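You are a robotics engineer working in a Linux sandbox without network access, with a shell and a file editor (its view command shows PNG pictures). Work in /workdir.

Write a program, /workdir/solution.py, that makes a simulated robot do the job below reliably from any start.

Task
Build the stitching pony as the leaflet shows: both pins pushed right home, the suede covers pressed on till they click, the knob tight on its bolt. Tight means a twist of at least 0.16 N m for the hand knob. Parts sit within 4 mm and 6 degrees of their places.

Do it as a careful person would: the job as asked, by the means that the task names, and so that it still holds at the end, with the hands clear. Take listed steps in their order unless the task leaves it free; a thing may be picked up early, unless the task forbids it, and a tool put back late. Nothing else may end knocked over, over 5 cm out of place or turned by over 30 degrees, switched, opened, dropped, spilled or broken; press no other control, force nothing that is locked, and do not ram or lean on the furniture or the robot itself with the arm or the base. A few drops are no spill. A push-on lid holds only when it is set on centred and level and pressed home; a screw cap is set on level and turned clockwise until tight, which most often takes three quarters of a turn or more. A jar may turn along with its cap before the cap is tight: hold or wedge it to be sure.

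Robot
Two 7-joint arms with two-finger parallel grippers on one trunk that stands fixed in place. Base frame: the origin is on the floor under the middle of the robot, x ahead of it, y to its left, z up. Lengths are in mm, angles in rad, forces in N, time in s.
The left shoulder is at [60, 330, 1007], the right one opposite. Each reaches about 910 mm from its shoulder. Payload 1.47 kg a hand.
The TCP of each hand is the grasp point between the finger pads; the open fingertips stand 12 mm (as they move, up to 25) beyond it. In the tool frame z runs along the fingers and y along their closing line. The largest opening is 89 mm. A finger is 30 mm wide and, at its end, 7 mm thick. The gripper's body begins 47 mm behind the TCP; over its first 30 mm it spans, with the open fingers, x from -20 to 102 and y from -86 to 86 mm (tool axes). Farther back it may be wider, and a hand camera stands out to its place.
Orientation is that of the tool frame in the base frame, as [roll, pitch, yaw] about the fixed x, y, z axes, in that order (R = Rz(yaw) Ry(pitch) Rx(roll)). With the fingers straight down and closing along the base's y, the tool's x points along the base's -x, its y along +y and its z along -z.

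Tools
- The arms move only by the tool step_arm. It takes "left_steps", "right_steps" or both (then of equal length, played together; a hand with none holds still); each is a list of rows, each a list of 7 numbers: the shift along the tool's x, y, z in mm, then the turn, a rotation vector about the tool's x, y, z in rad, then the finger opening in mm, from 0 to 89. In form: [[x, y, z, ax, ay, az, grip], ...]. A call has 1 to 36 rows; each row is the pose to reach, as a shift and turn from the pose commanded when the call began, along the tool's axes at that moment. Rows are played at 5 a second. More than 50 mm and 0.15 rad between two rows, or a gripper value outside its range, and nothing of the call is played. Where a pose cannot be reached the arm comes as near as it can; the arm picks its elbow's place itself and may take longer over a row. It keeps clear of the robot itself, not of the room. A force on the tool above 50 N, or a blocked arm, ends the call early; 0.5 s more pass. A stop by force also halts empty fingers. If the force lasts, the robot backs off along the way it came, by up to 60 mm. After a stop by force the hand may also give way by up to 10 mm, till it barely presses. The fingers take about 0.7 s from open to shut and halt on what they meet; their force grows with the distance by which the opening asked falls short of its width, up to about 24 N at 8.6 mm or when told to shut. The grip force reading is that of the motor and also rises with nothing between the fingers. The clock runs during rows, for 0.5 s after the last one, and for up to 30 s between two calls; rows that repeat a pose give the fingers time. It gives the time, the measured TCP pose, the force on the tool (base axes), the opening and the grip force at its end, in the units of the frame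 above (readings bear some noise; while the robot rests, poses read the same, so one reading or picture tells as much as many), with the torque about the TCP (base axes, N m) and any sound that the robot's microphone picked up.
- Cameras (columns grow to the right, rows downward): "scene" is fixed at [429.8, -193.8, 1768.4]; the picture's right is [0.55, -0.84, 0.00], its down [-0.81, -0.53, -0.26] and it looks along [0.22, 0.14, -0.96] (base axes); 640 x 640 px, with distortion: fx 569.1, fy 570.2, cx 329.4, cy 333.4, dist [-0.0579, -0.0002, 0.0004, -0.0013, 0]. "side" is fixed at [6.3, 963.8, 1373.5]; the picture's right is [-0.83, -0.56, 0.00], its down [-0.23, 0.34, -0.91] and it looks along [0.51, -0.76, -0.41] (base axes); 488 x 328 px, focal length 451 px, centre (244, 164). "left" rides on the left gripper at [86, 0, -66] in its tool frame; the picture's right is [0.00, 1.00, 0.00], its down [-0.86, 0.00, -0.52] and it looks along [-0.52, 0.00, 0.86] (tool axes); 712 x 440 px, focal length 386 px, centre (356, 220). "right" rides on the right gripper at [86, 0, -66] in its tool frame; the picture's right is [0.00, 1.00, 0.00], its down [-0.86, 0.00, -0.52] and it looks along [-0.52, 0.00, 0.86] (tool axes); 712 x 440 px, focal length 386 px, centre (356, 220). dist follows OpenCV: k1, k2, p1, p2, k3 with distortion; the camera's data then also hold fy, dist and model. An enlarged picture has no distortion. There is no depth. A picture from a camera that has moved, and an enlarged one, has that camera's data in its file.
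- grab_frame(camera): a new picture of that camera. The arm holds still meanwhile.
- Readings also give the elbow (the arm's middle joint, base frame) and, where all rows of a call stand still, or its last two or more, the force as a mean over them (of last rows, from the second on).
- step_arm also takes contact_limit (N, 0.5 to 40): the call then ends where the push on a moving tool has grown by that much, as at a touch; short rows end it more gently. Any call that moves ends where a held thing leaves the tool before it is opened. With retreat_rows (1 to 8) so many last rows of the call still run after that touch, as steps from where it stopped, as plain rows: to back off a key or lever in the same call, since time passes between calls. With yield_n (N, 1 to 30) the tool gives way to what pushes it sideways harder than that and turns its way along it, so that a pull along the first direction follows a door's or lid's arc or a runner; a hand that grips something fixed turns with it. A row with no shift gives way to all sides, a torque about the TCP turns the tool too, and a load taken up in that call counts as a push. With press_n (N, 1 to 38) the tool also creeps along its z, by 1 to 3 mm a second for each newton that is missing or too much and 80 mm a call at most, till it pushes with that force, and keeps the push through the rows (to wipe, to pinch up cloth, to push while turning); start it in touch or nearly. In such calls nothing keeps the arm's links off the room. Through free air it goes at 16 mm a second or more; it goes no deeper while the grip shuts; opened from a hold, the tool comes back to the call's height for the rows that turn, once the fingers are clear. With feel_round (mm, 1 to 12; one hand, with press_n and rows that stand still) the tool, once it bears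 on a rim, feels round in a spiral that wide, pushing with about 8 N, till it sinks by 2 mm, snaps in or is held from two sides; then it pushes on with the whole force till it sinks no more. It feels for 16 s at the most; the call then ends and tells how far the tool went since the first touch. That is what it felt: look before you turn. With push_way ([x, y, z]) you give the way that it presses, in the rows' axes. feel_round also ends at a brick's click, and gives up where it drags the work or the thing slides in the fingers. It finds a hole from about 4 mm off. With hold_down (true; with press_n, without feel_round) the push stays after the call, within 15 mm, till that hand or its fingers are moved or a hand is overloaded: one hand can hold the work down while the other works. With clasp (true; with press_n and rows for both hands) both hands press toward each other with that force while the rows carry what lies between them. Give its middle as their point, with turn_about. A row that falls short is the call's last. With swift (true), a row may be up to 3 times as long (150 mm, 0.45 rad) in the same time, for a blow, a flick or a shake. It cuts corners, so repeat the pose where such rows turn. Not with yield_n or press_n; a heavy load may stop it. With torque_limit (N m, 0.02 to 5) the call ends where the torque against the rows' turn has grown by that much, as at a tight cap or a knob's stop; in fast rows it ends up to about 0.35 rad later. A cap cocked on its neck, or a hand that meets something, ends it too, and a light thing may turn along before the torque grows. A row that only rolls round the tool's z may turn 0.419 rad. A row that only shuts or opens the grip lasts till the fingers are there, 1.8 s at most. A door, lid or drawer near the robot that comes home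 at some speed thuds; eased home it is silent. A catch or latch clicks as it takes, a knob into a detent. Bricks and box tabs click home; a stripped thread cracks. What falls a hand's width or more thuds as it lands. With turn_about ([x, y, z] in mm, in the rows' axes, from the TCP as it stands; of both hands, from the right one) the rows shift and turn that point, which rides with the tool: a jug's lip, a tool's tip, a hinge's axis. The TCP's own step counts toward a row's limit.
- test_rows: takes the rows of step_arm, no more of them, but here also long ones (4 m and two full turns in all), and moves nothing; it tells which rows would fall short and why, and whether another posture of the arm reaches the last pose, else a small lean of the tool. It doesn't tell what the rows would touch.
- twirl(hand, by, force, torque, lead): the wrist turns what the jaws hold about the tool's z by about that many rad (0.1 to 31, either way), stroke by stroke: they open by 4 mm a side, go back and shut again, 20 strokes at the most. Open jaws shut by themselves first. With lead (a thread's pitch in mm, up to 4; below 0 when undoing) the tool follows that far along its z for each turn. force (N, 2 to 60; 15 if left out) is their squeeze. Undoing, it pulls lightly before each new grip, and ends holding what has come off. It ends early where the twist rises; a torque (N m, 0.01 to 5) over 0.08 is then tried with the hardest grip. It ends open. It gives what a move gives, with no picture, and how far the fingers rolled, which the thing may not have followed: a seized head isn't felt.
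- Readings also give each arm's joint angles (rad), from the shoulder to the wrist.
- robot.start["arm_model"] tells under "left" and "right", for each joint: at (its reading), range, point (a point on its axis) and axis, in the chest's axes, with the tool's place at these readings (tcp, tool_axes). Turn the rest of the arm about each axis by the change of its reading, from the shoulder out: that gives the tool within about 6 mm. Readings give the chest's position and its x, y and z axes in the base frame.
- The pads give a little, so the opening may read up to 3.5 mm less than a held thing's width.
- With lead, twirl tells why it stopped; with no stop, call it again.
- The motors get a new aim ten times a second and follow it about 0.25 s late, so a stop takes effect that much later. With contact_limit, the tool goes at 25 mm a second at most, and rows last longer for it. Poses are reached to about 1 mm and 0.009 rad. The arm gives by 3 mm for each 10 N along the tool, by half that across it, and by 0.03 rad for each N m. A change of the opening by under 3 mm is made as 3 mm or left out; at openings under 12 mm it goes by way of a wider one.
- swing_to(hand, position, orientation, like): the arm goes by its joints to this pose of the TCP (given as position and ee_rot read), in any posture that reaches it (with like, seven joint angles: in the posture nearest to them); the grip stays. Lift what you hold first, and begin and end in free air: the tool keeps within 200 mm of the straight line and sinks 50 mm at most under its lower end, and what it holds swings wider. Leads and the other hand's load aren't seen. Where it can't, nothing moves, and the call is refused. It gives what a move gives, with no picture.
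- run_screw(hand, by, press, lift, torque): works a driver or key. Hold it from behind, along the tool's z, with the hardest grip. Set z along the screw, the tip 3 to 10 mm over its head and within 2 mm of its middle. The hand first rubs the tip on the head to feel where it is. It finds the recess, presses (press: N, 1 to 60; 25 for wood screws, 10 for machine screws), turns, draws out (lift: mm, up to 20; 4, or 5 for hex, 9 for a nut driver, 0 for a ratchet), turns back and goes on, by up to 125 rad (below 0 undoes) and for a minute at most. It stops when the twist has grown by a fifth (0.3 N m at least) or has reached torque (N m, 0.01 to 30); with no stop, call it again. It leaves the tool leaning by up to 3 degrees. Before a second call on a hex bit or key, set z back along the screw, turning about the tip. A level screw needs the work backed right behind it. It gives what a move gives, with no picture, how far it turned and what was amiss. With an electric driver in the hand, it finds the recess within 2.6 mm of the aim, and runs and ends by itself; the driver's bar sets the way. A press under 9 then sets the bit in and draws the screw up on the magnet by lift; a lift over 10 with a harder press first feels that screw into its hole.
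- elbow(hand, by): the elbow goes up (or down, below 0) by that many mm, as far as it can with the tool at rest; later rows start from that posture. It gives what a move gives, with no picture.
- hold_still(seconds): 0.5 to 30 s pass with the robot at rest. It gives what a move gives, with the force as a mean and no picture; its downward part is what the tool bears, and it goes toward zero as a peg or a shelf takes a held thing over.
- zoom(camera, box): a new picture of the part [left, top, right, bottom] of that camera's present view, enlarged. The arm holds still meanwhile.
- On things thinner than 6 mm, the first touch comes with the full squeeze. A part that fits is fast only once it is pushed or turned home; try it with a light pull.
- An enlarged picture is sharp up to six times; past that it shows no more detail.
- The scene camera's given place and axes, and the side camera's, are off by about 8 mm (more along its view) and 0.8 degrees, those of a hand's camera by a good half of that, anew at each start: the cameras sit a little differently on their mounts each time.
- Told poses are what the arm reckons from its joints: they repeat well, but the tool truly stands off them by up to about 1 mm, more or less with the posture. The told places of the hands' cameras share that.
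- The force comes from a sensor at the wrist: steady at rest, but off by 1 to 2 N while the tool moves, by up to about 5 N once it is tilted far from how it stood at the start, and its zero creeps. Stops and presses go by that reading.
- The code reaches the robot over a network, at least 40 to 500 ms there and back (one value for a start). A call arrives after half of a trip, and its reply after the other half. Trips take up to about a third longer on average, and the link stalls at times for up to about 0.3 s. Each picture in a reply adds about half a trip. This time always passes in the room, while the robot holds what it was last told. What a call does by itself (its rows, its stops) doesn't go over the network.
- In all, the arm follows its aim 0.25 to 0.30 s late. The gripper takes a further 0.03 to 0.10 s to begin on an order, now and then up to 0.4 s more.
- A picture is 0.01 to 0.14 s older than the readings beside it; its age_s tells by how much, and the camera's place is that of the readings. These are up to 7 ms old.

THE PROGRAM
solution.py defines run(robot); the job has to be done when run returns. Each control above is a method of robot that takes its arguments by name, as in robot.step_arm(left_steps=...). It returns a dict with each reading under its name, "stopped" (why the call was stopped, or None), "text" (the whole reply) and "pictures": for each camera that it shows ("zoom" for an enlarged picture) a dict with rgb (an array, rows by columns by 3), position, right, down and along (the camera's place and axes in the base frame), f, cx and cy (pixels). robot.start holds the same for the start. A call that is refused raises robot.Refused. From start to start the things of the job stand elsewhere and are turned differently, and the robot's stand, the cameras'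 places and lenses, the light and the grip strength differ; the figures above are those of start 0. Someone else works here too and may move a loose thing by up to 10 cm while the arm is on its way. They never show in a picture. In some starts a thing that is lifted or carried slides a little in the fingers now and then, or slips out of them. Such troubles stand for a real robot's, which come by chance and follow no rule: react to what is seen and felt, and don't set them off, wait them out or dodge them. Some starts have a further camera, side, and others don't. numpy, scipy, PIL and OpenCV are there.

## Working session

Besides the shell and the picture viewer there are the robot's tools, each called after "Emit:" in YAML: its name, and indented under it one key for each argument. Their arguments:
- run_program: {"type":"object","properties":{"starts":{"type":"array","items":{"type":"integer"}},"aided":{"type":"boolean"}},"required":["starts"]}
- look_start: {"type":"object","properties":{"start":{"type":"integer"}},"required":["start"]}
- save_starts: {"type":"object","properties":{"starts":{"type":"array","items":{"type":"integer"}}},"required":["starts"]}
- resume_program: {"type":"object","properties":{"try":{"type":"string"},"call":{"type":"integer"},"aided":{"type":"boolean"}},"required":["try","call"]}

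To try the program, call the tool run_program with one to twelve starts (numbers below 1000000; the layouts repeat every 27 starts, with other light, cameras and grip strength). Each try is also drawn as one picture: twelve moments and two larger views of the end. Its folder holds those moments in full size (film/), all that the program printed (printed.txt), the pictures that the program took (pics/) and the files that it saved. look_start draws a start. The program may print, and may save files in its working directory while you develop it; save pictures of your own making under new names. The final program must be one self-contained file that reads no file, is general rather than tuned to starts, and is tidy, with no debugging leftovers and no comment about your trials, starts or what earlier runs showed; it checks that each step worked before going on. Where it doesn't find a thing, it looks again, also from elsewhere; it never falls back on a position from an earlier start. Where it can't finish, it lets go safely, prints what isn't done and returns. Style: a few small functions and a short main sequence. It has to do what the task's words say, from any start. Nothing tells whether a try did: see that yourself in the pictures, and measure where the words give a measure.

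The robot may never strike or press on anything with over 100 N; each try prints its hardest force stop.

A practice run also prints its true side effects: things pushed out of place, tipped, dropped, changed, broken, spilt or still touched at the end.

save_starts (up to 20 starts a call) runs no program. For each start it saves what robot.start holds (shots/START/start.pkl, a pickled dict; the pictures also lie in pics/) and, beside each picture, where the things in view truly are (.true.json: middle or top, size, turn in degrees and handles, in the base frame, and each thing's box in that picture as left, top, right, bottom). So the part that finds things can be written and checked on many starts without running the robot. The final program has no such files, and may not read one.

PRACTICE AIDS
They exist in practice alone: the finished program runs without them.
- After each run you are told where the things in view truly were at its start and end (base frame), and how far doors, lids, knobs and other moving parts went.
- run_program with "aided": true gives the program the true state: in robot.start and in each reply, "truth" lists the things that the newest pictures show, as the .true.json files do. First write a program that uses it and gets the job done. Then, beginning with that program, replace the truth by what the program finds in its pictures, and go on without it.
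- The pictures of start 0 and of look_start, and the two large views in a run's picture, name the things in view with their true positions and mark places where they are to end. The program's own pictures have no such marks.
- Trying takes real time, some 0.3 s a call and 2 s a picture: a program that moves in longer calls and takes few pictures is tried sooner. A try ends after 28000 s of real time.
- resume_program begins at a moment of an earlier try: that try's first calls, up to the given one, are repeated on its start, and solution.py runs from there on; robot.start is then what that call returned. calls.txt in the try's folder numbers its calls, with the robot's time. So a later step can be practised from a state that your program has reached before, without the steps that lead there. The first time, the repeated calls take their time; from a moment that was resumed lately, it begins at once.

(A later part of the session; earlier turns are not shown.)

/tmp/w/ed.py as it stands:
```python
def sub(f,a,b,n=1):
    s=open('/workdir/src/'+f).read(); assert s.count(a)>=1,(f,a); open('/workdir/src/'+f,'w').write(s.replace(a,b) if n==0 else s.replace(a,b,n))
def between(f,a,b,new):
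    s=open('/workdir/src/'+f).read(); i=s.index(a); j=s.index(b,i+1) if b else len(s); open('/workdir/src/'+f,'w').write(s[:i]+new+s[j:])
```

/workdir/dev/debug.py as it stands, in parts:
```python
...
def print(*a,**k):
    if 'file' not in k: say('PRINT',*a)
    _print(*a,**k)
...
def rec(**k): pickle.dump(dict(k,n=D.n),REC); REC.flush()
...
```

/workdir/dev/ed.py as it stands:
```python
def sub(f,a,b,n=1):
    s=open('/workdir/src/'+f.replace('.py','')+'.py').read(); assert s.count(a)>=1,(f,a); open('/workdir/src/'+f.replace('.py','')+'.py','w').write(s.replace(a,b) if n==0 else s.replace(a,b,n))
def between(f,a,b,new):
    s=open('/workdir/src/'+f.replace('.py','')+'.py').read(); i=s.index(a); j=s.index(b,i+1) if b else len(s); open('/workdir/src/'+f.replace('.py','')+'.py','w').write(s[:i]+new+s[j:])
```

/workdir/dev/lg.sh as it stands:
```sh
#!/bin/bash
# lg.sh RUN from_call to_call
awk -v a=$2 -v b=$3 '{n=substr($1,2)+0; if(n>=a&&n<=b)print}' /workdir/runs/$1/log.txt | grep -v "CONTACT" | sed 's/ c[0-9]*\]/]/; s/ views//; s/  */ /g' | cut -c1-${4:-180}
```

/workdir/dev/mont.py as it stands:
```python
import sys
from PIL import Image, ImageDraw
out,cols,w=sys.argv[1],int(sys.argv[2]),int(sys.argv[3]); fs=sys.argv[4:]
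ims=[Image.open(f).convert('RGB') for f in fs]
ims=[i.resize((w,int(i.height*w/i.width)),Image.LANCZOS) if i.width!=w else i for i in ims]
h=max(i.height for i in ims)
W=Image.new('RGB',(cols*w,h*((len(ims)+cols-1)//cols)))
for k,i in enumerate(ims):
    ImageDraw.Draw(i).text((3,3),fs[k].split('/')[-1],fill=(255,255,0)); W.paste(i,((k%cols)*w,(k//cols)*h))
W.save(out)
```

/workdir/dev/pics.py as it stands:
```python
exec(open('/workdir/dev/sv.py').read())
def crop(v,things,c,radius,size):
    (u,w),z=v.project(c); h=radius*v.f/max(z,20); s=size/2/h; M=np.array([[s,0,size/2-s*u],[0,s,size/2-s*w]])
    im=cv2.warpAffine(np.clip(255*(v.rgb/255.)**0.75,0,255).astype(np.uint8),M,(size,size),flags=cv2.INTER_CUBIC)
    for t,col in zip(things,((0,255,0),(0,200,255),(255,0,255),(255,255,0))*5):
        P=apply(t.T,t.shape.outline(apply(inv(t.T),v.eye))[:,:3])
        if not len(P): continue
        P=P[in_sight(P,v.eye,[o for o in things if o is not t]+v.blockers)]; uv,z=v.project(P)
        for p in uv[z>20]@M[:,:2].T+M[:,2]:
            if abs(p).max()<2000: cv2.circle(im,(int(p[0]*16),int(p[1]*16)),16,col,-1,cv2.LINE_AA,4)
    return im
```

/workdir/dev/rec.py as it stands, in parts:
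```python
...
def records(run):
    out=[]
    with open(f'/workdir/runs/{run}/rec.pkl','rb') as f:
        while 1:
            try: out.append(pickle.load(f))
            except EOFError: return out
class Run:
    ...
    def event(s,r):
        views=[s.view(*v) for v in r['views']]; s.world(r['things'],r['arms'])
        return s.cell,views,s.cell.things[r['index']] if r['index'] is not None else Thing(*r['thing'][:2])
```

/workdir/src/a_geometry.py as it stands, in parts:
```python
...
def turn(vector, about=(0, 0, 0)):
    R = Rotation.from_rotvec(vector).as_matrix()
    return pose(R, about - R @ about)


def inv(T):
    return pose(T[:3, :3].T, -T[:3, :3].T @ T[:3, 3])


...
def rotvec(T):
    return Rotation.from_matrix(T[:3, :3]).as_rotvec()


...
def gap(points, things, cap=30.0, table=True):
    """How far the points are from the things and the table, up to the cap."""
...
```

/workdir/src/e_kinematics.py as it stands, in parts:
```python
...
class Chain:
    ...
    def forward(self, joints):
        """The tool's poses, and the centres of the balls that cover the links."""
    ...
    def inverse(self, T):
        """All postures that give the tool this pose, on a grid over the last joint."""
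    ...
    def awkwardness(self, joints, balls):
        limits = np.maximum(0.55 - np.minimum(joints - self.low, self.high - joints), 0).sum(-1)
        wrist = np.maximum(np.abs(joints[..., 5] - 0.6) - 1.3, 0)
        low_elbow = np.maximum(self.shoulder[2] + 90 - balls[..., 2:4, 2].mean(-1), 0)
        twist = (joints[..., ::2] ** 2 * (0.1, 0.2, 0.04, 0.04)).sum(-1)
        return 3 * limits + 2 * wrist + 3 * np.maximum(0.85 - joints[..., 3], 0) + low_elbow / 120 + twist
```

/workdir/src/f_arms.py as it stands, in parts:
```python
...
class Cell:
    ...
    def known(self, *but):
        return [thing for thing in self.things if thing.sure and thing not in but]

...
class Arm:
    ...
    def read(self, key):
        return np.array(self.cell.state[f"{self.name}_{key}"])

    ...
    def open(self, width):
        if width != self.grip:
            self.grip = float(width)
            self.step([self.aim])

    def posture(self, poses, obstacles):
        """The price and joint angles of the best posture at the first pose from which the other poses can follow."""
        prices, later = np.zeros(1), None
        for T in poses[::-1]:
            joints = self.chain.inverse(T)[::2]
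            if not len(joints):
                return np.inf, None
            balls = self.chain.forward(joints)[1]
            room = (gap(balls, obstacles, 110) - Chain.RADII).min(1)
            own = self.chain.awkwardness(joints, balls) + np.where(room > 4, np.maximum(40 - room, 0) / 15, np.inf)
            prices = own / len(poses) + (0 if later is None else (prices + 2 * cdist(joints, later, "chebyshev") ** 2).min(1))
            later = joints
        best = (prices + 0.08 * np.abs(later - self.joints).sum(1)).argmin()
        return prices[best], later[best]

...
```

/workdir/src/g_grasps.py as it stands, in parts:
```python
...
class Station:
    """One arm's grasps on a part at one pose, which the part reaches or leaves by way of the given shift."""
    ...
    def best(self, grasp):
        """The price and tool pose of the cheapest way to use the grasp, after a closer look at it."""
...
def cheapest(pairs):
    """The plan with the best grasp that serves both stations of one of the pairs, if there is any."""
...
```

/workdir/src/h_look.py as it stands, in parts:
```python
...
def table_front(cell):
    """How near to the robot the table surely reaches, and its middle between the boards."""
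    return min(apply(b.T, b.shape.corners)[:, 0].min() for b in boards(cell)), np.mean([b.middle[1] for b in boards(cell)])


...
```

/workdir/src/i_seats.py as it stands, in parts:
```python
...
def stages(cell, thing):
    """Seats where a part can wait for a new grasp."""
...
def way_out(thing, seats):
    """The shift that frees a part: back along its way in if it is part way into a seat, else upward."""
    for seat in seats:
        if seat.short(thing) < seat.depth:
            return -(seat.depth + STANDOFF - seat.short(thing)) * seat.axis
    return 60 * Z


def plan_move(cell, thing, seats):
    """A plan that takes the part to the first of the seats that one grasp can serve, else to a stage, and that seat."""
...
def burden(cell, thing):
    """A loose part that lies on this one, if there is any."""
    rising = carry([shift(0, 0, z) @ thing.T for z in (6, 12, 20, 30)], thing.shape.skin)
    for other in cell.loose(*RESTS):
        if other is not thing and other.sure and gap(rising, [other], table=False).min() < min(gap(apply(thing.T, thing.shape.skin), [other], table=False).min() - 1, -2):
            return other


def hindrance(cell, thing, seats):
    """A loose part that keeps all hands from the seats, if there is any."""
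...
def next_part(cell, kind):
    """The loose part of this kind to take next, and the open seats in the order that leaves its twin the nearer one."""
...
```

```bash
cd /workdir && export OMP_NUM_THREADS=1 OPENBLAS_NUM_THREADS=1 && cat > /tmp/a.py <<'E'
exec(open('/workdir/dev/rec.py').read())
np.set_printoptions(precision=2,suppress=True,linewidth=200)
R=Run('052_start52')
r=[r for r in R.recs if r['what']=='recheck' and r['n']==906][0]
cell,views,knob=R.event(r); arm=cell.right
T=arm.T@turn(1.0*Z)
J=arm.chain.inverse(T)[::2]
B=arm.chain.forward(J)[1]
aw=arm.chain.awkwardness(J,B)
for j,b,a in zip(J,B,aw):
    if a<8:
        rooms=[(gap(b[6:]+s*T[:3,2],cell.known(knob),110)-Chain.RADII[6:]).min() for s in (0,15,30,45,60)]
        print(j,round(a,1),np.array(rooms).round(0),b[12].round(0))
E
python3 /tmp/a.py | head -30; bash dev/lg.sh 052_start77 150 260 200
```

```text
[ 0.29  1.09 -0.8   1.62  1.86  2.23 -2.02] 1.1 [22. 22. 22. 22. 23.] [ 564. -478.  925.]
[-0.55  0.91  0.35  1.63  1.15  1.56 -1.99] 0.3 [22. 22. 22. 22. 23.] [ 562. -478.  923.]
[-0.76  1.    0.63  1.65  0.96  1.4  -1.92] 0.3 [20. 20. 20. 21. 23.] [ 557. -478.  920.]
[-0.89  1.1   0.81  1.67  0.81  1.29 -1.84] 0.4 [16. 14. 14. 17. 23.] [ 554. -478.  916.]
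[-0.98  1.19  0.94  1.68  0.68  1.21 -1.77] 0.5 [12.  7.  8. 13. 21.] [ 550. -478.  911.]
[-1.05  1.28  1.04  1.69  0.55  1.15 -1.7 ] 0.7 [ 8.  3.  4.  9. 17.] [ 547. -478.  907.]
[-1.1   1.36  1.12  1.7   0.43  1.11 -1.62] 0.9 [ 4. -1. -1.  5. 13.] [ 544. -478.  902.]
[-1.13  1.45  1.19  1.71  0.32  1.08 -1.55] 1.1 [-1. -6. -5. -0.  8.] [ 541. -478.  897.]
[-1.17  1.53  1.24  1.72  0.2   1.06 -1.48] 1.4 [ -6. -11. -10.  -5.   3.] [ 539. -478.  892.]
[-1.19  1.61  1.3   1.72  0.09  1.04 -1.4 ] 1.8 [-11. -16. -16. -10.  -2.] [ 537. -478.  887.]
[-1.21  1.69  1.35  1.72 -0.02  1.04 -1.33] 2.2 [-16. -22. -21. -15.  -7.] [ 535. -478.  882.]
[-1.23  1.77  1.4   1.72 -0.13  1.05 -1.26] 2.7 [-22. -27. -27. -21.  -9.] [ 534. -478.  876.]
[-1.24  1.85  1.45  1.72 -0.24  1.06 -1.19] 3.1 [-24. -33. -32. -23. -10.] [ 533. -478.  871.]
[-1.25  1.94  1.5   1.71 -0.36  1.09 -1.11] 3.6 [-26. -36. -35. -25. -11.] [ 533. -478.  865.]
[ 1.98 -1.53 -1.9   1.72  0.2   1.06 -1.48] 2.1 [ -6. -11. -10.  -5.   3.] [ 539. -478.  892.]
[ 1.95 -1.61 -1.84  1.72  0.09  1.04 -1.4 ] 2.5 [-11. -16. -16. -10.  -2.] [ 537. -478.  887.]
[ 1.93 -1.69 -1.79  1.72 -0.02  1.04 -1.33] 2.8 [-16. -22. -21. -15.  -7.] [ 535. -478.  882.]
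[ 1.91 -1.77 -1.74  1.72 -0.13  1.05 -1.26] 3.2 [-22. -27. -27. -21.  -9.] [ 534. -478.  876.]
[ 1.9  -1.85 -1.69  1.72 -0.24  1.06 -1.19] 3.6 [-24. -33. -32. -23. -10.] [ 533. -478.  871.]
[153 253s] recheck base d[-0.4 0.6 -0.3] r[ 0.1 -0. 0. ] share 0.92/829 3 true[0.7 0.2 0. ]
[153 253s] load jaw tool d [ 0.9 0. -0.6] r [0. 0. 0.] share 0.77/494 3 true[ 0.6 -0.4 1.4]
[157 257s] recheck base d[0. 0.1 0. ] r[-0. -0. -0.] share 0.91/816 3 true[0.7 0.2 0. ]
[157 257s] load jaw tool d [0. 0. 0.] r [ 0. -0. 0.] share 0.78/513 3 true[-0.2 -0.2 2. ]
[160 269s] push 6 short 1.8 side [ 0.3 -0.3 -0. ] F [-0.3 -0.1 0.3] w 49.5
[163 269s] recheck base d[ 0.1 0.1 -0. ] r[-0. 0. -0.] share 0.91/753 3 true[ 0.8 0.3 -0. ]
[163 269s] load jaw tool d [-0.1 0. -0.1] r [ 0. -0.3 0. ] share 0.79/528 3 true[ 0. -0.2 1.7]
[168 274s] recheck base d[ 0.2 -0.4 0.2] r[ 0. -0. -0.] share 0.91/935 3 true[ 1. -0.1 0.2]
[168 274s] recheck jaw d[ 0.3 -0.1 0. ] r[ 0.1 -0.2 0.6] share 0.83/659 3 true[ 0.3 -0. 1.7]
[168 274s] rest jaw short 1.5 fast False
[168 274s] checkpoint 168
[168 274s] INSTALL jaw
[168 274s] LOCATE jaw
[177 290s] find jaw [722.7 300.7 845.5] up [-0.01, 0.0, 1.0] 0.89 2 true[ 0.7 -0.3 1.5]
[177 290s] grip jaw left price 2.8 w 50 z [0.04, -0.25, -0.97] -> [0.0, 0.26, -0.97] local [ -3.5 0. 128. ]
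[180 297s] recheck jaw d[-1.2 0.3 -0.7] r[-0.6 0. 0.1] share 0.86/226 1 true[-0.5 -0.1 0.8]
[183 302s] width 50.2 F [ 0.4 -0.1 0.1]
[185 305s] load jaw tool d [0.2 0. 0.2] r [-0. 0.1 0. ] share 0.88/127 1 true[-1.1 0.5 1.1]
[185 305s] PUT jaw
[186 307s] > stopped (left hand): the held thing left the tool
[186 307s] PRINT Starting this step afresh: the jaw slipped out of the left hand
[186 307s] CLEAR_HANDS
[189 314s] LOCATE base
[194 320s] find base [547.1 18.5 848.3] up [-0.0, -0.0, 1.0] 0.86 2 true[ 1.1 -0.5 79.3]
[194 320s] LOCATE jaw
[205 334s] find jaw [810.5 359.1 773.5] up [0.94, -0.01, -0.33] 0.80 4 true[0.5 0.1 2.5]
[211 345s] find jaw [810.9 358.9 772.4] up [0.94, -0.0, -0.33] 0.88 2 true[ 0.9 -0.1 1.4]
[211 345s] INSTALL jaw
[211 345s] LOCATE jaw
[217 356s] find jaw [810.9 359.2 772.4] up [0.94, -0.0, -0.34] 0.85 2 true[0.9 0.2 1.4]
[217 356s] LOCATE pin
[221 364s] find pin [783.5 366.8 748.9] up [0.99, 0.16, 0.01] 0.73 2 true[-2.5 -2.2 1.9]
[221 364s] PRINT Starting this step afresh: no hand can get at the pin
[221 364s] CLEAR_HANDS
[224 375s] LOCATE base
[229 380s] find base [547.3 18.7 848.5] up [-0.0, -0.0, 1.0] 0.85 2 true[ 1.3 -0.3 79.5]
[229 380s] INSTALL jaw
[229 380s] LOCATE jaw
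[236 390s] find jaw [811.9 359.2 770.3] up [0.94, -0.01, -0.34] 0.76 2 true[ 1.9 0.2 -0.7]
[236 390s] LOCATE pin
[242 400s] find pin [792. 356.4 748. ] up [1.0, 0.05, -0.04] 0.00 2 true[ 6. -12.6 1. ]
[252 412s] find pin [786.5 370. 748.7] up [0.99, 0.15, -0.06] 0.84 4 true[0.5 1. 1.7]
[256 417s] find pin [788.3 368.1 747.7] up [0.99, 0.11, -0.07] 0.82 2 true[ 2.3 -0.9 0.7]
[256 417s] PRINT Starting this step afresh: no hand can get at the pin
[256 417s] CLEAR_HANDS
[259 429s] LOCATE base
```

```bash
cd /workdir && export OMP_NUM_THREADS=1 OPENBLAS_NUM_THREADS=1 && cat > /tmp/a.py <<'E'
exec(open('/workdir/dev/rec.py').read())
import re
np.set_printoptions(precision=2,suppress=True,linewidth=200)
for run in ('052_start48','052_start76','052_start53'):
    L=open(f'runs/{run}/log.txt').read().split('\n')
    n0=[int(re.match(r'\[(\d+)',l)[1]) for l in L if 'TIGHTEN' in l][0]
    print(run); k=0
    for r in records(run):
        if r['what']=='move' and r['n']>n0 and 'right_steps' in r['args'] and abs(r['args']['right_steps'][-1][5])>1:
            k+=1
            if k in (1,2,3,4,7,8): print('  ',r['n'],np.array(r['before']['right'][0]),'->',np.array(r['state']['right_joint angles']),np.array(r['state']['right_elbow']).round())
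E
python3 /tmp/a.py | head -30
```

```text
052_start48
   603 [-1.08  1.24  1.09  1.94  0.61  0.99 -2.77] -> [-0.85  0.96  0.8   1.9   0.95  1.21 -0.88] [ 261. -502. 1144.]
   605 [-0.85  0.96  0.8   1.9   0.95  1.2  -0.88] -> [-1.07  1.22  1.08  1.94  0.63  0.99 -2.79] [ 237. -556. 1085.]
   607 [-1.07  1.22  1.07  1.94  0.63  0.99 -2.79] -> [-0.84  0.95  0.79  1.9   0.96  1.21 -0.89] [ 262. -499. 1146.]
   609 [-0.84  0.96  0.79  1.9   0.96  1.22 -0.89] -> [-1.07  1.22  1.08  1.94  0.63  0.99 -2.79] [ 237. -556. 1083.]
   615 [-1.07  1.22  1.07  1.94  0.63  0.99 -2.79] -> [-0.84  0.95  0.79  1.91  0.97  1.21 -0.89] [ 261. -499. 1146.]
   617 [-0.84  0.95  0.79  1.91  0.97  1.21 -0.89] -> [-1.06  1.2   1.06  1.94  0.65  1.   -2.81] [ 239. -553. 1089.]
052_start76
   579 [-0.7   1.03  1.    2.05  1.2   0.83 -2.11] -> [-0.56  0.9   0.84  2.03  1.33  0.99 -0.05] [ 293. -431. 1163.]
   581 [-0.57  0.9   0.84  2.04  1.34  0.98 -0.06] -> [-0.69  1.02  0.99  2.04  1.2   0.85 -2.11] [ 293. -464. 1135.]
   583 [-0.69  1.02  0.99  2.04  1.21  0.85 -2.11] -> [-0.57  0.9   0.84  2.03  1.33  0.99 -0.05] [ 293. -432. 1162.]
   585 [-0.57  0.9   0.84  2.03  1.34  0.98 -0.05] -> [-0.69  1.02  0.99  2.04  1.2   0.85 -2.11] [ 293. -464. 1135.]
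   591 [-0.68  1.02  0.99  2.04  1.21  0.84 -2.12] -> [-0.57  0.9   0.85  2.03  1.33  0.97 -0.06] [ 293. -432. 1162.]
   593 [-0.57  0.9   0.85  2.03  1.34  0.97 -0.06] -> [-0.68  1.02  0.99  2.04  1.21  0.84 -2.12] [ 293. -463. 1136.]
052_start53
   589 [-1.36  1.43  1.22  2.22  0.3   0.79 -2.11] -> [-1.13  1.01  1.01  2.17  0.85  1.03 -0.4 ] [ 212. -549. 1140.]
   591 [-1.13  1.    1.    2.17  0.85  1.03 -0.39] -> [-1.35  1.41  1.22  2.22  0.33  0.79 -2.13] [ 172. -604. 1035.]
   593 [-1.35  1.41  1.22  2.22  0.33  0.79 -2.13] -> [-1.12  1.    1.    2.17  0.87  1.04 -0.41] [ 214. -546. 1142.]
   595 [-1.11  0.99  0.99  2.16  0.86  1.04 -0.4 ] -> [-1.34  1.4   1.22  2.22  0.35  0.79 -2.14] [ 174. -603. 1040.]
   601 [-1.34  1.41  1.21  2.21  0.34  0.79 -2.14] -> [-1.11  0.99  0.99  2.16  0.87  1.04 -0.41] [ 215. -545. 1142.]
   603 [-1.11  0.98  0.99  2.17  0.87  1.04 -0.4 ] -> [-1.34  1.39  1.21  2.22  0.36  0.79 -2.15] [ 175. -602. 1042.]
```

```bash
cd /workdir && ls runs/052_start77/*.jpg | sed -n 18,32p; python3 dev/mont.py /tmp/m.jpg 1 1500 runs/052_start77/d0211_find_jaw.jpg runs/052_start77/d0256_find_pin.jpg
```

```text
runs/052_start77/d0153_load_jaw.jpg
runs/052_start77/d0157_load_jaw.jpg
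runs/052_start77/d0163_load_jaw.jpg
runs/052_start77/d0168_re_jaw.jpg
runs/052_start77/d0177_find_jaw.jpg
runs/052_start77/d0180_re_jaw.jpg
runs/052_start77/d0185_load_jaw.jpg
runs/052_start77/d0194_find_base.jpg
runs/052_start77/d0205_find_jaw.jpg
runs/052_start77/d0211_find_jaw.jpg
runs/052_start77/d0217_find_jaw.jpg
runs/052_start77/d0221_find_pin.jpg
runs/052_start77/d0229_find_base.jpg
runs/052_start77/d0236_find_jaw.jpg
runs/052_start77/d0242_find_pin.jpg
```

View /tmp/m.jpg

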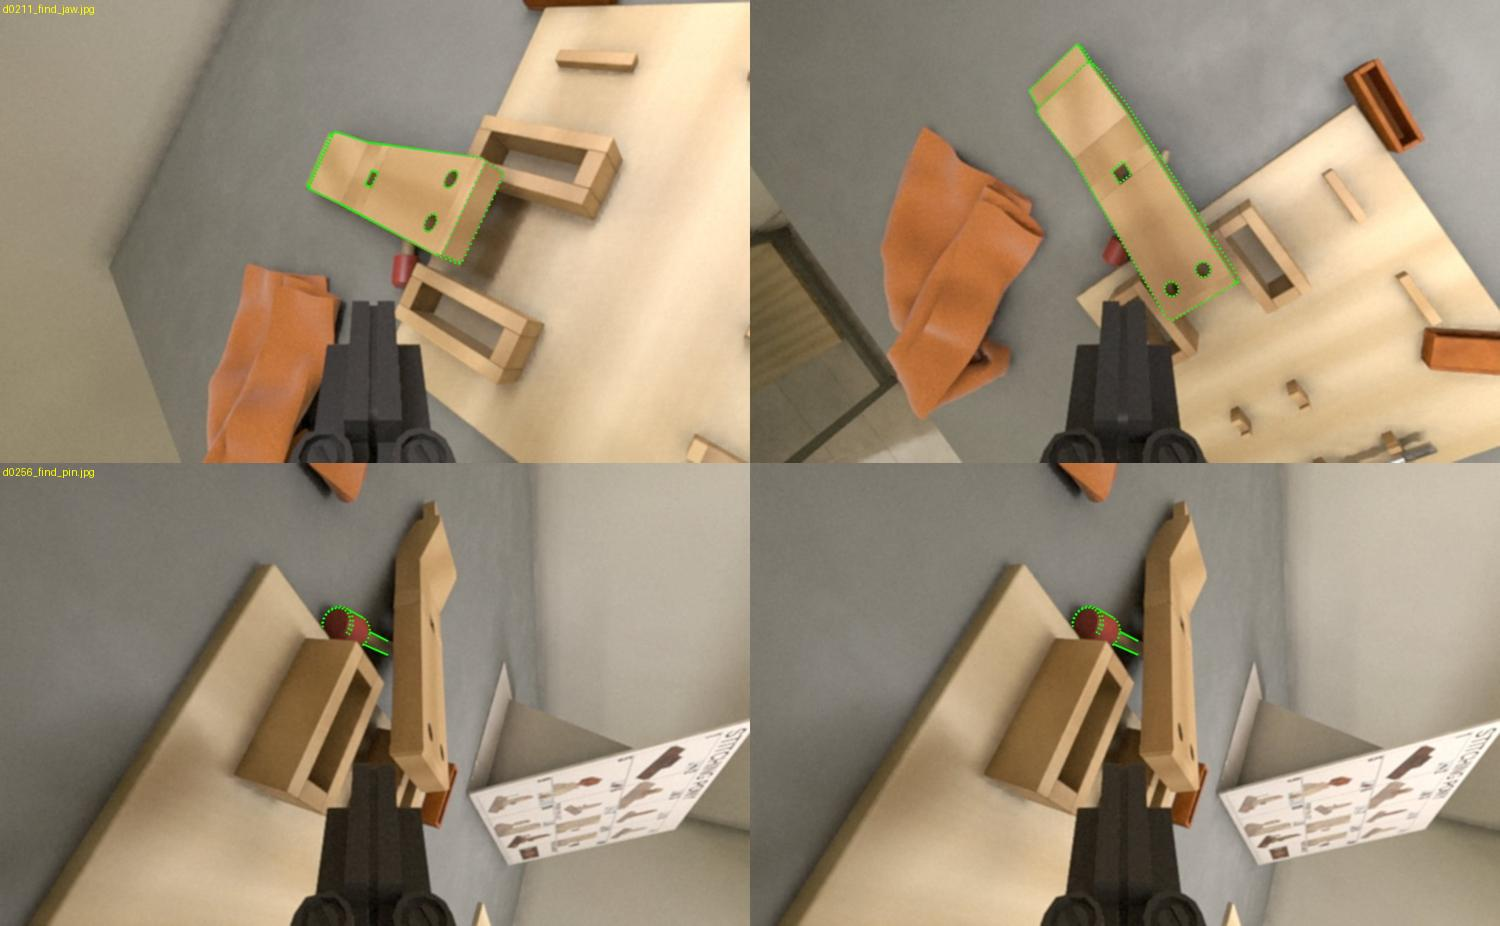

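```bash
cd /workdir && export OMP_NUM_THREADS=1 OPENBLAS_NUM_THREADS=1 && cat > /tmp/a.py <<'E'
exec(open('/workdir/dev/rec.py').read())
import time
np.set_printoptions(precision=2,suppress=True,linewidth=200)
R=Run('052_start77')
r=[r for r in R.recs if r['what']=='find' and r['n']==221][0]
cell,views,_=R.event(r); cell.front=table_front(cell)[0]
for a in cell.arms:
    cell.state[a.name+'_joint angles']=a.chain.rest; a.T=a.aim=a.chain.forward(a.chain.rest)[0]
jaw,seats=next_part(cell,'jaw')
print(jaw.T, 'burden',burden(cell,jaw),'hind',hindrance(cell,jaw,seats))
st=Station(cell.left,jaw,jaw.T,way_out(jaw,seats))
print('finite',np.isfinite(st.prices).sum())
p=cheapest([(st,st)]); print(p and (p.price,p.start)); print('after',np.isfinite(st.prices).sum(),st.checked.sum())
ok=np.flatnonzero(np.isfinite(st.prices[0]))
for k in ok[np.argsort(st.prices[0,ok])][:12]:
    pr,T=st.best(k); L=inv(jaw.T)@T
    print(round(pr,1),st.widths[k],'z',T[:3,2],'x',T[:3,0],'local',L[:3,3],L[:3,2])
t=time.time(); f=plan_move(cell,jaw,seats); print(f and (f[0].price,f[1].T[:3,3]),time.time()-t)
ss=stages(cell,jaw); print(len(ss),{tuple(s.T[:3,3].round(-2)) for s in ss})
E
python3 /tmp/a.py | head -40
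```

```text
[[  0.34   0.13   0.93 719.87]
 [  0.04  -0.99   0.12 347.52]
 [  0.94  -0.    -0.34 797.89]
 [  0.     0.     0.     1.  ]] burden None hind None
finite 296
(np.float64(2.8319632095824883), array([[  0.9 ,   0.13,   0.42, 798.22],
       [  0.11,  -0.99,   0.06, 357.57],
       [  0.43,  -0.  ,  -0.9 , 779.66],
       [  0.  ,   0.  ,   0.  ,   1.  ]]))
after 275 16
1.9 50 z [ 0.18  0.03 -0.98] x [-0.98 -0.12 -0.18] local [21.62 -0.   60.6 ] [-0.87  0.    0.5 ]
1.9 50 z [ 0.18  0.03 -0.98] x [-0.98 -0.12 -0.18] local [18.12  0.   54.54] [-0.87  0.    0.5 ]
1.9 50 z [ 0.18  0.03 -0.98] x [-0.98 -0.12 -0.18] local [16.13  0.   55.69] [-0.87  0.    0.5 ]
1.9 50 z [ 0.18  0.03 -0.98] x [-0.98 -0.12 -0.18] local [19.63 -0.   61.75] [-0.87  0.    0.5 ]
2.0 50 z [ 0.18  0.03 -0.98] x [-0.98 -0.12 -0.18] local [15.12 -0.   64.35] [-0.87  0.    0.5 ]
0.9 50 z [ 0.42  0.06 -0.9 ] x [0.9  0.11 0.43] local [18.12 -0.   56.78] [-0.71  0.    0.71]
0.9 50 z [ 0.42  0.06 -0.9 ] x [0.9  0.11 0.43] local [23.28 -0.   58.69] [-0.71  0.    0.71]
1.4 50 z [ 0.42  0.06 -0.9 ] x [-0.9  -0.11 -0.43] local [17.98 -0.   63.99] [-0.71  0.    0.71]
0.9 50 z [ 0.42  0.06 -0.9 ] x [0.9  0.11 0.43] local [21.65 -0.   60.32] [-0.71  0.    0.71]
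0.9 50 z [ 0.42  0.06 -0.9 ] x [0.9  0.11 0.43] local [19.74 -0.   55.16] [-0.71  0.    0.71]
1.0 50 z [ 0.42  0.06 -0.9 ] x [0.9  0.11 0.43] local [14.79  0.   50.21] [-0.71  0.    0.71]
1.0 50 z [ 0.42  0.06 -0.9 ] x [0.9  0.11 0.43] local [13.17  0.   51.83] [-0.71  0.    0.71]
None 0.24801111221313477
76 {(np.float64(700.0), np.float64(-100.0), np.float64(700.0)), (np.float64(600.0), np.float64(-200.0), np.float64(700.0)), (np.float64(700.0), np.float64(0.0), np.float64(700.0)), (np.float64(500.0), np.float64(-200.0), np.float64(700.0)), (np.float64(600.0), np.float64(-300.0), np.float64(700.0)), (np.float64(700.0), np.float64(300.0), np.float64(700.0)), (np.float64(700.0), np.float64(400.0), np.float64(700.0)), (np.float64(700.0), np.float64(100.0), np.float64(700.0))}
```

```bash
cd /workdir && python3 - <<'E'
exec(open('dev/ed.py').read())
sub('f_arms','''        prices, later = np.zeros(1), None
        for T in poses[::-1]:
            joints = self.chain.inverse(T)[::2]
            if not len(joints):
                return np.inf, None
            balls = self.chain.forward(joints)[1]
            room = (gap(balls, obstacles, 110) - Chain.RADII).min(1)
            own = self.chain.awkwardness(joints, balls) + np.where(room > 4, np.maximum(40 - room, 0) / 15, np.inf)
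            prices = own / len(poses) + (0 if later is None else (prices + 2 * cdist(joints, later, "chebyshev") ** 2).min(1))
            later = joints
''','''        prices, later, then = 0, None, None
        for T in poses[::-1]:
            joints = self.chain.inverse(T)[::2]
            if not len(joints):
                return np.inf, None
            balls = self.chain.forward(joints)[1]
            room = (gap(balls, obstacles, 110) - Chain.RADII).min(1)
            if later is not None:
                halfway, roll = balls[:, 6:] + (then - T)[:3, 3] / 2, rotvec(inv(T) @ then)[2] * self.chain.signs[6]
                room = np.minimum(room, (gap(halfway, obstacles, 90) - Chain.RADII[6:]).min(1))
                prices = (prices + 2 * cdist(joints + np.r_[np.zeros(6), roll], later, "chebyshev") ** 2).min(1)
            own = self.chain.awkwardness(joints, balls) + np.where(room > 4, np.maximum(40 - room, 0) / 15, np.inf)
            prices, later, then = prices + own / len(poses), joints, T
''')
E
for s in 49 50 76 51 48 47 53 37; do echo $s; grep -A14 "PRESS pin" runs/052_start$s/log.txt | tail -36 | grep -E "push|rest pin|PRESS" | sed 's/ c[0-9]*\]/]/; s/  */ /g' | cut -c1-110 | tail -6 | tr '\n' '|'; echo; done; grep -h "STAGE" runs/05[2]*/log.txt runs/04[34]*/log.txt | grep jaw | sed 's/  */ /g' | cut -c1-120 | head -30
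```

```text
49
[1011 1775s] PRESS pin pin|[1028 1808s] push 10 short -1.4 side [1.1 0.1 0.7] F [ 1.2 -7.6 2.7] w 0.0|[1035 1814s] rest pin short -0.1 fast False|[1046 1838s] PRESS pin pin|[1062 1866s] push 10 short -2.9 side [ 0.7 0. -0.1] F [-2.8 4.2 3.6] w 0.0|[1069 1873s] rest pin short -0.2 fast False|
50
[829 1323s] PRESS pin pin|[846 1351s] push 10 short -2.3 side [ 0.8 -0. 0.3] F [ 0. -3.5 2.1] w 0.0|[853 1357s] rest pin short -0.1 fast False|[865 1381s] PRESS pin pin|[883 1411s] push 10 short -2.3 side [ 0.9 -0. -0. ] F [-0.5 4.5 0. ] w 0.0|[890 1417s] rest pin short -0.2 fast False|
76
[662 1131s] PRESS pin pin|[680 1163s] push 10 short -3.5 side [ 0.6 -0. 0.7] F [-1. -5.7 1.1] w 0.0|[687 1169s] rest pin short -0.6 fast False|[701 1195s] PRESS pin pin|[718 1225s] push 10 short -2.5 side [ 0.6 -0. 0.2] F [0.6 6.3 0.6] w 0.0|[725 1232s] rest pin short 0.2 fast False|
51
[712 1168s] PRESS pin pin|[725 1192s] push 10 short -3.2 side [ 0.3 -0. -0.1] F [ 0.7 2.6 -0.4] w 0.0|[732 1198s] rest pin short -0.2 fast False|[743 1216s] PRESS pin pin|[759 1245s] push 10 short -3.0 side [ 1. -0. 0.2] F [-0.3 -5.2 0.5] w 0.0|[766 1251s] rest pin short -0.4 fast False|
48
[685 1286s] PRESS pin pin|[701 1318s] push 10 short -3.2 side [ 0.3 0. -0.2] F [ 0.7 -4.3 -0.1] w 0.0|[708 1326s] rest pin short -0.1 fast False|[717 1344s] PRESS pin pin|[734 1384s] push 10 short -3.1 side [ 1.2 0. -0.2] F [-1.2 5.7 1. ] w 0.0|[741 1391s] rest pin short 0.0 fast False|
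47
[682 1142s] PRESS pin pin|[700 1177s] push 10 short -2.8 side [ 0.2 -0. 0.4] F [0. 5.2 1.3] w 0.0|[707 1184s] rest pin short 0.0 fast False|[715 1199s] PRESS pin pin|[731 1230s] push 10 short -3.6 side [ 1. -0. 0.6] F [ 0. -4.1 0.3] w 0.0|[738 1236s] rest pin short 0.1 fast False|
53
[673 1210s] PRESS pin pin|[693 1260s] push 10 short -3.2 side [ 0.8 -0. -0.3] F [-2.7 5. 0.9] w 0.0|[700 1269s] rest pin short -0.1 fast False|[715 1298s] PRESS pin pin|[732 1331s] push 10 short -2.4 side [ 0.9 -0. -0.2] F [-0.2 -6.5 -0.2] w 0.0|[739 1339s] rest pin short -0.2 fast False|
37
[680 1176s] PRESS pin pin|[696 1204s] push 10 short -2.2 side [ 1.5 -0.2 0.8] F [-1.3 -6.1 1.7] w 0.0|[703 1210s] rest pin short -0.0 fast False|[715 1232s] PRESS pin pin|[732 1267s] push 10 short -1.9 side [ 0.7 -0.1 0.8] F [0.9 6.2 0.1] w 0.0|[739 1273s] rest pin short -0.2 fast False|
[198 342s c88] PUT jaw STAGE [722.3 112.9 740. ] up[0. 0. 1.]
[253 423s c97] PUT jaw STAGE [743.8 213.9 748.4] up[ 0. -0. 1.]
[194 303s c92] PUT jaw STAGE [639.3 146.2 748.2] up[0. 0. 1.]
[224 373s c100] PUT jaw STAGE [669. 359.9 748.7] up[ 0. -0. 1.]
[277 483s c125] PUT jaw STAGE [725.9 264.3 748.7] up[-0. -0. 1.]
```

```bash
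cd /workdir && for s in 49:spacer 50:cover 53:jaw; do r=052_start${s%:*}; n=$(grep "PRINT Starting" runs/$r/log.txt | head -1 | sed 's/^\[\([0-9]*\).*/\1/'); echo == $r $n; done; bash dev/lg.sh 052_start49 120 260 170 | grep -v "recheck base" | head -44
```

```text
== 052_start49 171
== 052_start50 519
== 052_start53 172
[122 219s] load spacer tool d [-0.1 -0. -0.1] r [ 0. -0.2 -0. ] share 0.66/98 2 true[1.2 1. 1.1]
[124 224s] push 6 short 9.1 side [-0.3 0.9 -0. ] F [ 0.5 -0.3 1.1] w 30.0
[127 225s] load spacer tool d [-0.1 -0. -0. ] r [ 0. -0.2 -0. ] share 0.68/98 2 true[1.9 1.3 0.7]
[129 229s] push 6 short 9.2 side [-0.1 1. -0. ] F [-0.3 -0.1 1. ] w 30.0
[132 230s] load spacer tool d [-0.1 -0. -0.1] r [ 0. -0.2 -0. ] share 0.66/98 2 true[1.2 1.4 1.8]
[134 235s] push 6 short 8.9 side [ 0.1 0.6 -0. ] F [0.9 0.1 0.8] w 30.0
[137 236s] load spacer tool d [-0. -0. -0.] r [ 0. -0. -0.] share 0.68/98 2 true[1.3 1.4 1.8]
[139 240s] push 6 short 7.4 side [ 0. -0.9 0. ] F [-0.1 -0.6 0.4] w 30.0
[142 242s] load spacer tool d [-0. -0. -0.] r [ 0. -0.1 -0. ] share 0.69/98 2 true[0.5 0.7 1.6]
[144 246s] push 6 short 9.2 side [ 0.2 -0.2 0. ] F [0.2 0.1 0.4] w 30.0
[147 247s] load spacer tool d [-0. -0. -0.] r [ 0. -0. -0.] share 0.70/98 2 true[1.2 1.3 1.4]
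[149 251s] push 6 short 8.9 side [ 0.2 1.1 -0. ] F [ 0.2 -0.2 0.8] w 30.0
[152 252s] load spacer tool d [-0. -0. -0.] r [ 0. -0.1 -0. ] share 0.68/98 2 true[1.1 1.2 1.4]
[154 257s] push 6 short 7.8 side [ 0.3 -0.5 0. ] F [ 0.1 -0.2 0. ] w 30.0
[157 258s] load spacer tool d [ 0. -0. 0.] r [ 0. 0. -0.] share 0.69/98 2 true[0.8 0.7 1.6]
[159 263s] push 6 short 8.9 side [-0.1 0.3 -0. ] F [-0.4 -0.1 1.1] w 30.0
[162 264s] load spacer tool d [-0. -0. 0.] r [ 0. -0. -0.] share 0.70/98 2 true[0.5 1.2 1.1]
[164 268s] push 6 short 7.7 side [ 0.9 -0.1 -0. ] F [ 0. -0.1 -0.3] w 30.0
[167 270s] load spacer tool d [ 0.1 -0. 0.1] r [0. 0.2 0. ] share 0.68/98 2 true[0.6 0.8 1.7]
[169 274s] push 6 short 8.9 side [-0.3 0. 0. ] F [ 0. -0.3 0.8] w 30.0
[171 278s] PRINT Starting this step afresh: the spacer doesn't go in
[171 278s] CLEAR_HANDS
[174 286s] SET_DOWN
[174 286s] PUT spacer STAGE [659.6 61.7 740. ] up[0. 0. 1.]
[177 290s] load spacer tool d [ 0.1 -0. 0.1] r [0. 0.4 0. ] share 0.72/61 1 true[-0.3 2.8 0.8]
[179 292s] load spacer tool d [ 0.1 -0. 0. ] r [0. 0.2 0. ] share 0.69/61 1 true[-0.1 2. 0.9]
[181 296s] push 6 short 1.1 side [ 0.3 -0.2 0. ] F [ 0. -0.1 0.7] w 30.0
[182 296s] load spacer tool d [-0. -0. -0.] r [ 0. -0.1 0. ] share 0.70/61 1 true[0.3 2.1 1.3]
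[184 300s] rest spacer short 1.3 fast False
[186 304s] LAY_BASE
[186 304s] LOCATE base
[190 309s] find base [522.1 65.9 768.8] up [0.0, -0.01, 1.0] 0.86 2 true[ 0.1 1.9 -0.2]
[190 309s] INSTALL spacer
[190 309s] LOCATE spacer
[199 323s] find spacer [660.1 62.1 770.6] up [-0.0, -0.0, 1.0] 0.74 2 true[1.1 1.1 2.6]
[199 323s] grip spacer left price 2.6 w 30 z [0.0, -0.0, -1.0] -> [-0.0, -0.0, -1.0] local [-0. 0. 61.5]
[203 334s] recheck spacer d[-0.3 1.2 -0.6] r[-0.8 0.6 0.2] share 0.82/104 1 true[0.8 2.3 1.9]
[206 339s] width 30.0 F [0.1 0. 0.6]
[208 341s] load spacer tool d [-0.3 0. -0.1] r [-0. 0.1 0. ] share 0.77/76 1 true[1. 3.4 2.2]
[208 341s] PUT spacer
[216 352s] load spacer tool d [-0.4 0. 0.2] r [0. 0.3 0. ] share 0.54/157 2 true[2.1 1.2 2.5]
[219 355s] load spacer tool d [-0.3 0. 0.4] r [0. 0.1 0. ] share 0.63/157 2 true[2.5 1.4 1.7]
[221 365s] push 6 short 1.1 side [ 0.7 0.6 -0. ] F [-0.1 0.2 1.4] w 30.0
[223 365s] load spacer tool d [0.3 0. 0.3] r [ 0. 0.7 -0. ] share 0.53/82 2 true[2.5 1.3 1.8]
```

```bash
cd /workdir && bash dev/lg.sh 052_start49 60 112 190 | head -34; ls runs/052_start49/*.jpg | sed -n 6,16p | tr '\n' ' '
```

```text
[61 124s] recheck base d[0.3 1.6 0.4] r[0.1 0.2 0.1] share 0.93/454 1 true[-0.2 2.5 -0.6]
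[64 130s] width 76.0 F [0.4 0. 0.3]
[66 132s] load base tool d [-1.6 0. -0.5] r [-0.1 0.2 -0.2] share 0.88/317 1 true[-0.2 1.6 -0.4]
[66 132s] PUT base STAGE [524.6 61.7 740. ] up[0. 0. 1.]
[69 138s] load base tool d [-1.6 0. -0.7] r [-0.1 0. -0.2] share 0.87/316 1 true[0.5 0.8 0.3]
[71 140s] load base tool d [-0.1 0. 0.1] r [-0.1 0.1 -0.1] share 0.89/317 1 true[-0.1 0.2 0.4]
[73 144s] push 6 short 0.2 side [ 0.1 -0.5 0. ] F [-0.8 -0.4 -1.6] w 76.0
[74 144s] load base tool d [-0. 0. -0.1] r [-0.1 -0.2 -0. ] share 0.88/317 1 true[-0.2 0.9 0.6]
[76 148s] rest base short 0.6 fast False
[76 148s] LAY_BASE
[76 148s] LOCATE base
[81 154s] find base [525.4 60.8 769.2] up [-0.0, -0.0, 1.0] 0.86 2 true[-0.6 0.8 0.2]
[81 154s] INSTALL spacer
[81 154s] LOCATE spacer
[89 169s] find spacer [ 802.7 -103.9 769.7] up [0.0, -0.0, 1.0] 0.71 2 true[1.7 2.1 1.7]
[89 169s] grip spacer right price 3.5 w 30 z [0.5, 0.01, -0.87] -> [0.5, 0.0, -0.87] local [ 0. 1.7 62.9]
[93 179s] recheck spacer d[-0.5 -0.2 -0.1] r[ 0.1 -0.3 -0.1] share 0.91/59 1 true[1.2 1.9 1.6]
[96 184s] width 30.0 F [ 0. -0.3 0.5]
[98 186s] load spacer tool d [ 0.4 -0. 0.3] r [0. 0.2 0. ] share 0.73/61 1 true[0.3 1.8 1.6]
[98 186s] PUT spacer
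[104 193s] recheck base d[ 1.9 0.6 -1.2] r[-0.1 0.1 0. ] share 0.90/1053 2 true[ 1.4 1.4 -1. ]
[104 193s] load spacer tool d [ 0.5 -0. 0.4] r [0. 0.4 0. ] share 0.67/178 2 true[1.3 0.3 0.9]
[107 196s] recheck base d[-0.5 0.1 0.7] r[-0.1 0.1 -0.1] share 0.93/949 2 true[ 0.9 1.5 -0.3]
[107 196s] load spacer tool d [ 0.1 -0. 0.1] r [0. 0. 0.] share 0.71/177 2 true[0.8 1.5 1.2]
[109 205s] push 6 short 9.7 side [ 0.7 0.2 -0. ] F [-0.4 -0.1 0.8] w 30.0
[112 206s] recheck base d[0.1 0.5 0.4] r[-0.2 0. 0.1] share 0.93/860 2 true[0.9 1.1 0.1]
[112 206s] load spacer tool d [-0.1 -0. -0. ] r [ 0. -0.1 -0. ] share 0.69/98 2 true[1.2 1.2 1.7]
runs/052_start49/d0074_load_base.jpg runs/052_start49/d0081_find_base.jpg runs/052_start49/d0089_find_spacer.jpg runs/052_start49/d0093_re_spacer.jpg runs/052_start49/d0098_load_spacer.jpg runs/052_start49/d0104_load_spacer.jpg runs/052_start49/d0107_load_spacer.jpg runs/052_start49/d0112_load_spacer.jpg runs/052_start49/d0117_load_spacer.jpg runs/052_start49/d0122_load_spacer.jpg runs/052_start49/d0127_load_spacer.jpg 
```

```bash
cd /workdir && python3 dev/mont.py /tmp/m.jpg 1 1400 runs/052_start49/d0107_load_spacer.jpg runs/052_start49/d0122_load_spacer.jpg; sed -n 1,107p src/b_parts.py | grep -n -i -A7 "def fingers\|def palm\|def fingertip\|\"spacer\"" | head -60
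```

```text
33:    "spacer": Shape([np.r_[block(0, 0, 30, 50, 56, 4), block(0, 0, 28, 48, 0, 0)]], bores(4.8, 15, 12, 25)),
34-    "jaw": Shape(
35-        [np.r_[block(0, 0, 16, 50, 130, 4), block(0, 0, 13.4, 47.4, 0, 0)],
36-         prism([(-8, 130), (8, 130), (22, 164), (22, 170), (6, 170), (-8, 146)], 25),
37-         np.r_[block(14, 0, 8, 48, 188.5, 170), block(14, 0, 5, 46, 190, 190)]],
38-        bores(4.8, 8, 12, 17) + [mark(oblong(5.3, 5.3), s * X, (s * 8, 0, 100)) for s in SIDES]),
39-    "pin": Shape([lathe((8, -20), (9, -19), (9, 0)), lathe((4, 0), (4, 66.5), (1.8, 74))], step=2),
40-    "cover": Shape([block(0, 0, 14.5, 54.5, 24.4, 0)],
--
66:def fingertip(width):
67-    """How far the fingertips stand beyond the TCP: they swing forward as they shut."""
68-    return np.sqrt(55**2 - (width / 2 - 9) ** 2) - 30.2
69-
70-
71-@functools.cache
72:def fingers(width):
73-    tip, y, solids = fingertip(width), width / 2, []
74-    for s in SIDES:
75-        solids += [np.vstack([box((-x, x), (s * y, s * (y + 6)), (tip - z,)) for x, z in ((11.5, 0), (14.5, 1.5), (16, 5), (16, 41))]),
76-                   box((-8.5, 8.5), (s * (y + 6), s * (y + 11)), (tip - 41, tip - 6)),
77-                   box((-14, 14), (s * (y + 3), s * (y + 20)), (tip - 56, tip - 37))]
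78-    return Shape(solids)
79-
--
82:def palm(width):
83-    tip, y = fingertip(width), width / 2
84-    links = [np.r_[box((-14, 14), (s * (y + 3), s * (y + 34)), (tip - 68, tip - 52)),
85-                   box((-9, 9), (s * 15, s * (y + 41)), (-97, -78))] for s in SIDES]
86-    body = np.r_[box((-20, 30), (-40, 40), (-47,)), box((-26, 32), (-52, 52), (-80,)), ring(41, -150, 12)]
87-    camera = prism([(73, -72), (96, -59), (109, -84), (85, -100)], 15)
88-    strut = prism([(33, -115), (33, -128), (86, -94), (80, -85)], 6)
89-    wrist = np.r_[ring(41, -150, 12), ring(41, -200, 12)]
--
105:def fingertips(width):
106-    points = fingers(width).spread(5)
107-    return points[points[:, 2] > fingertip(width) - 4]
```

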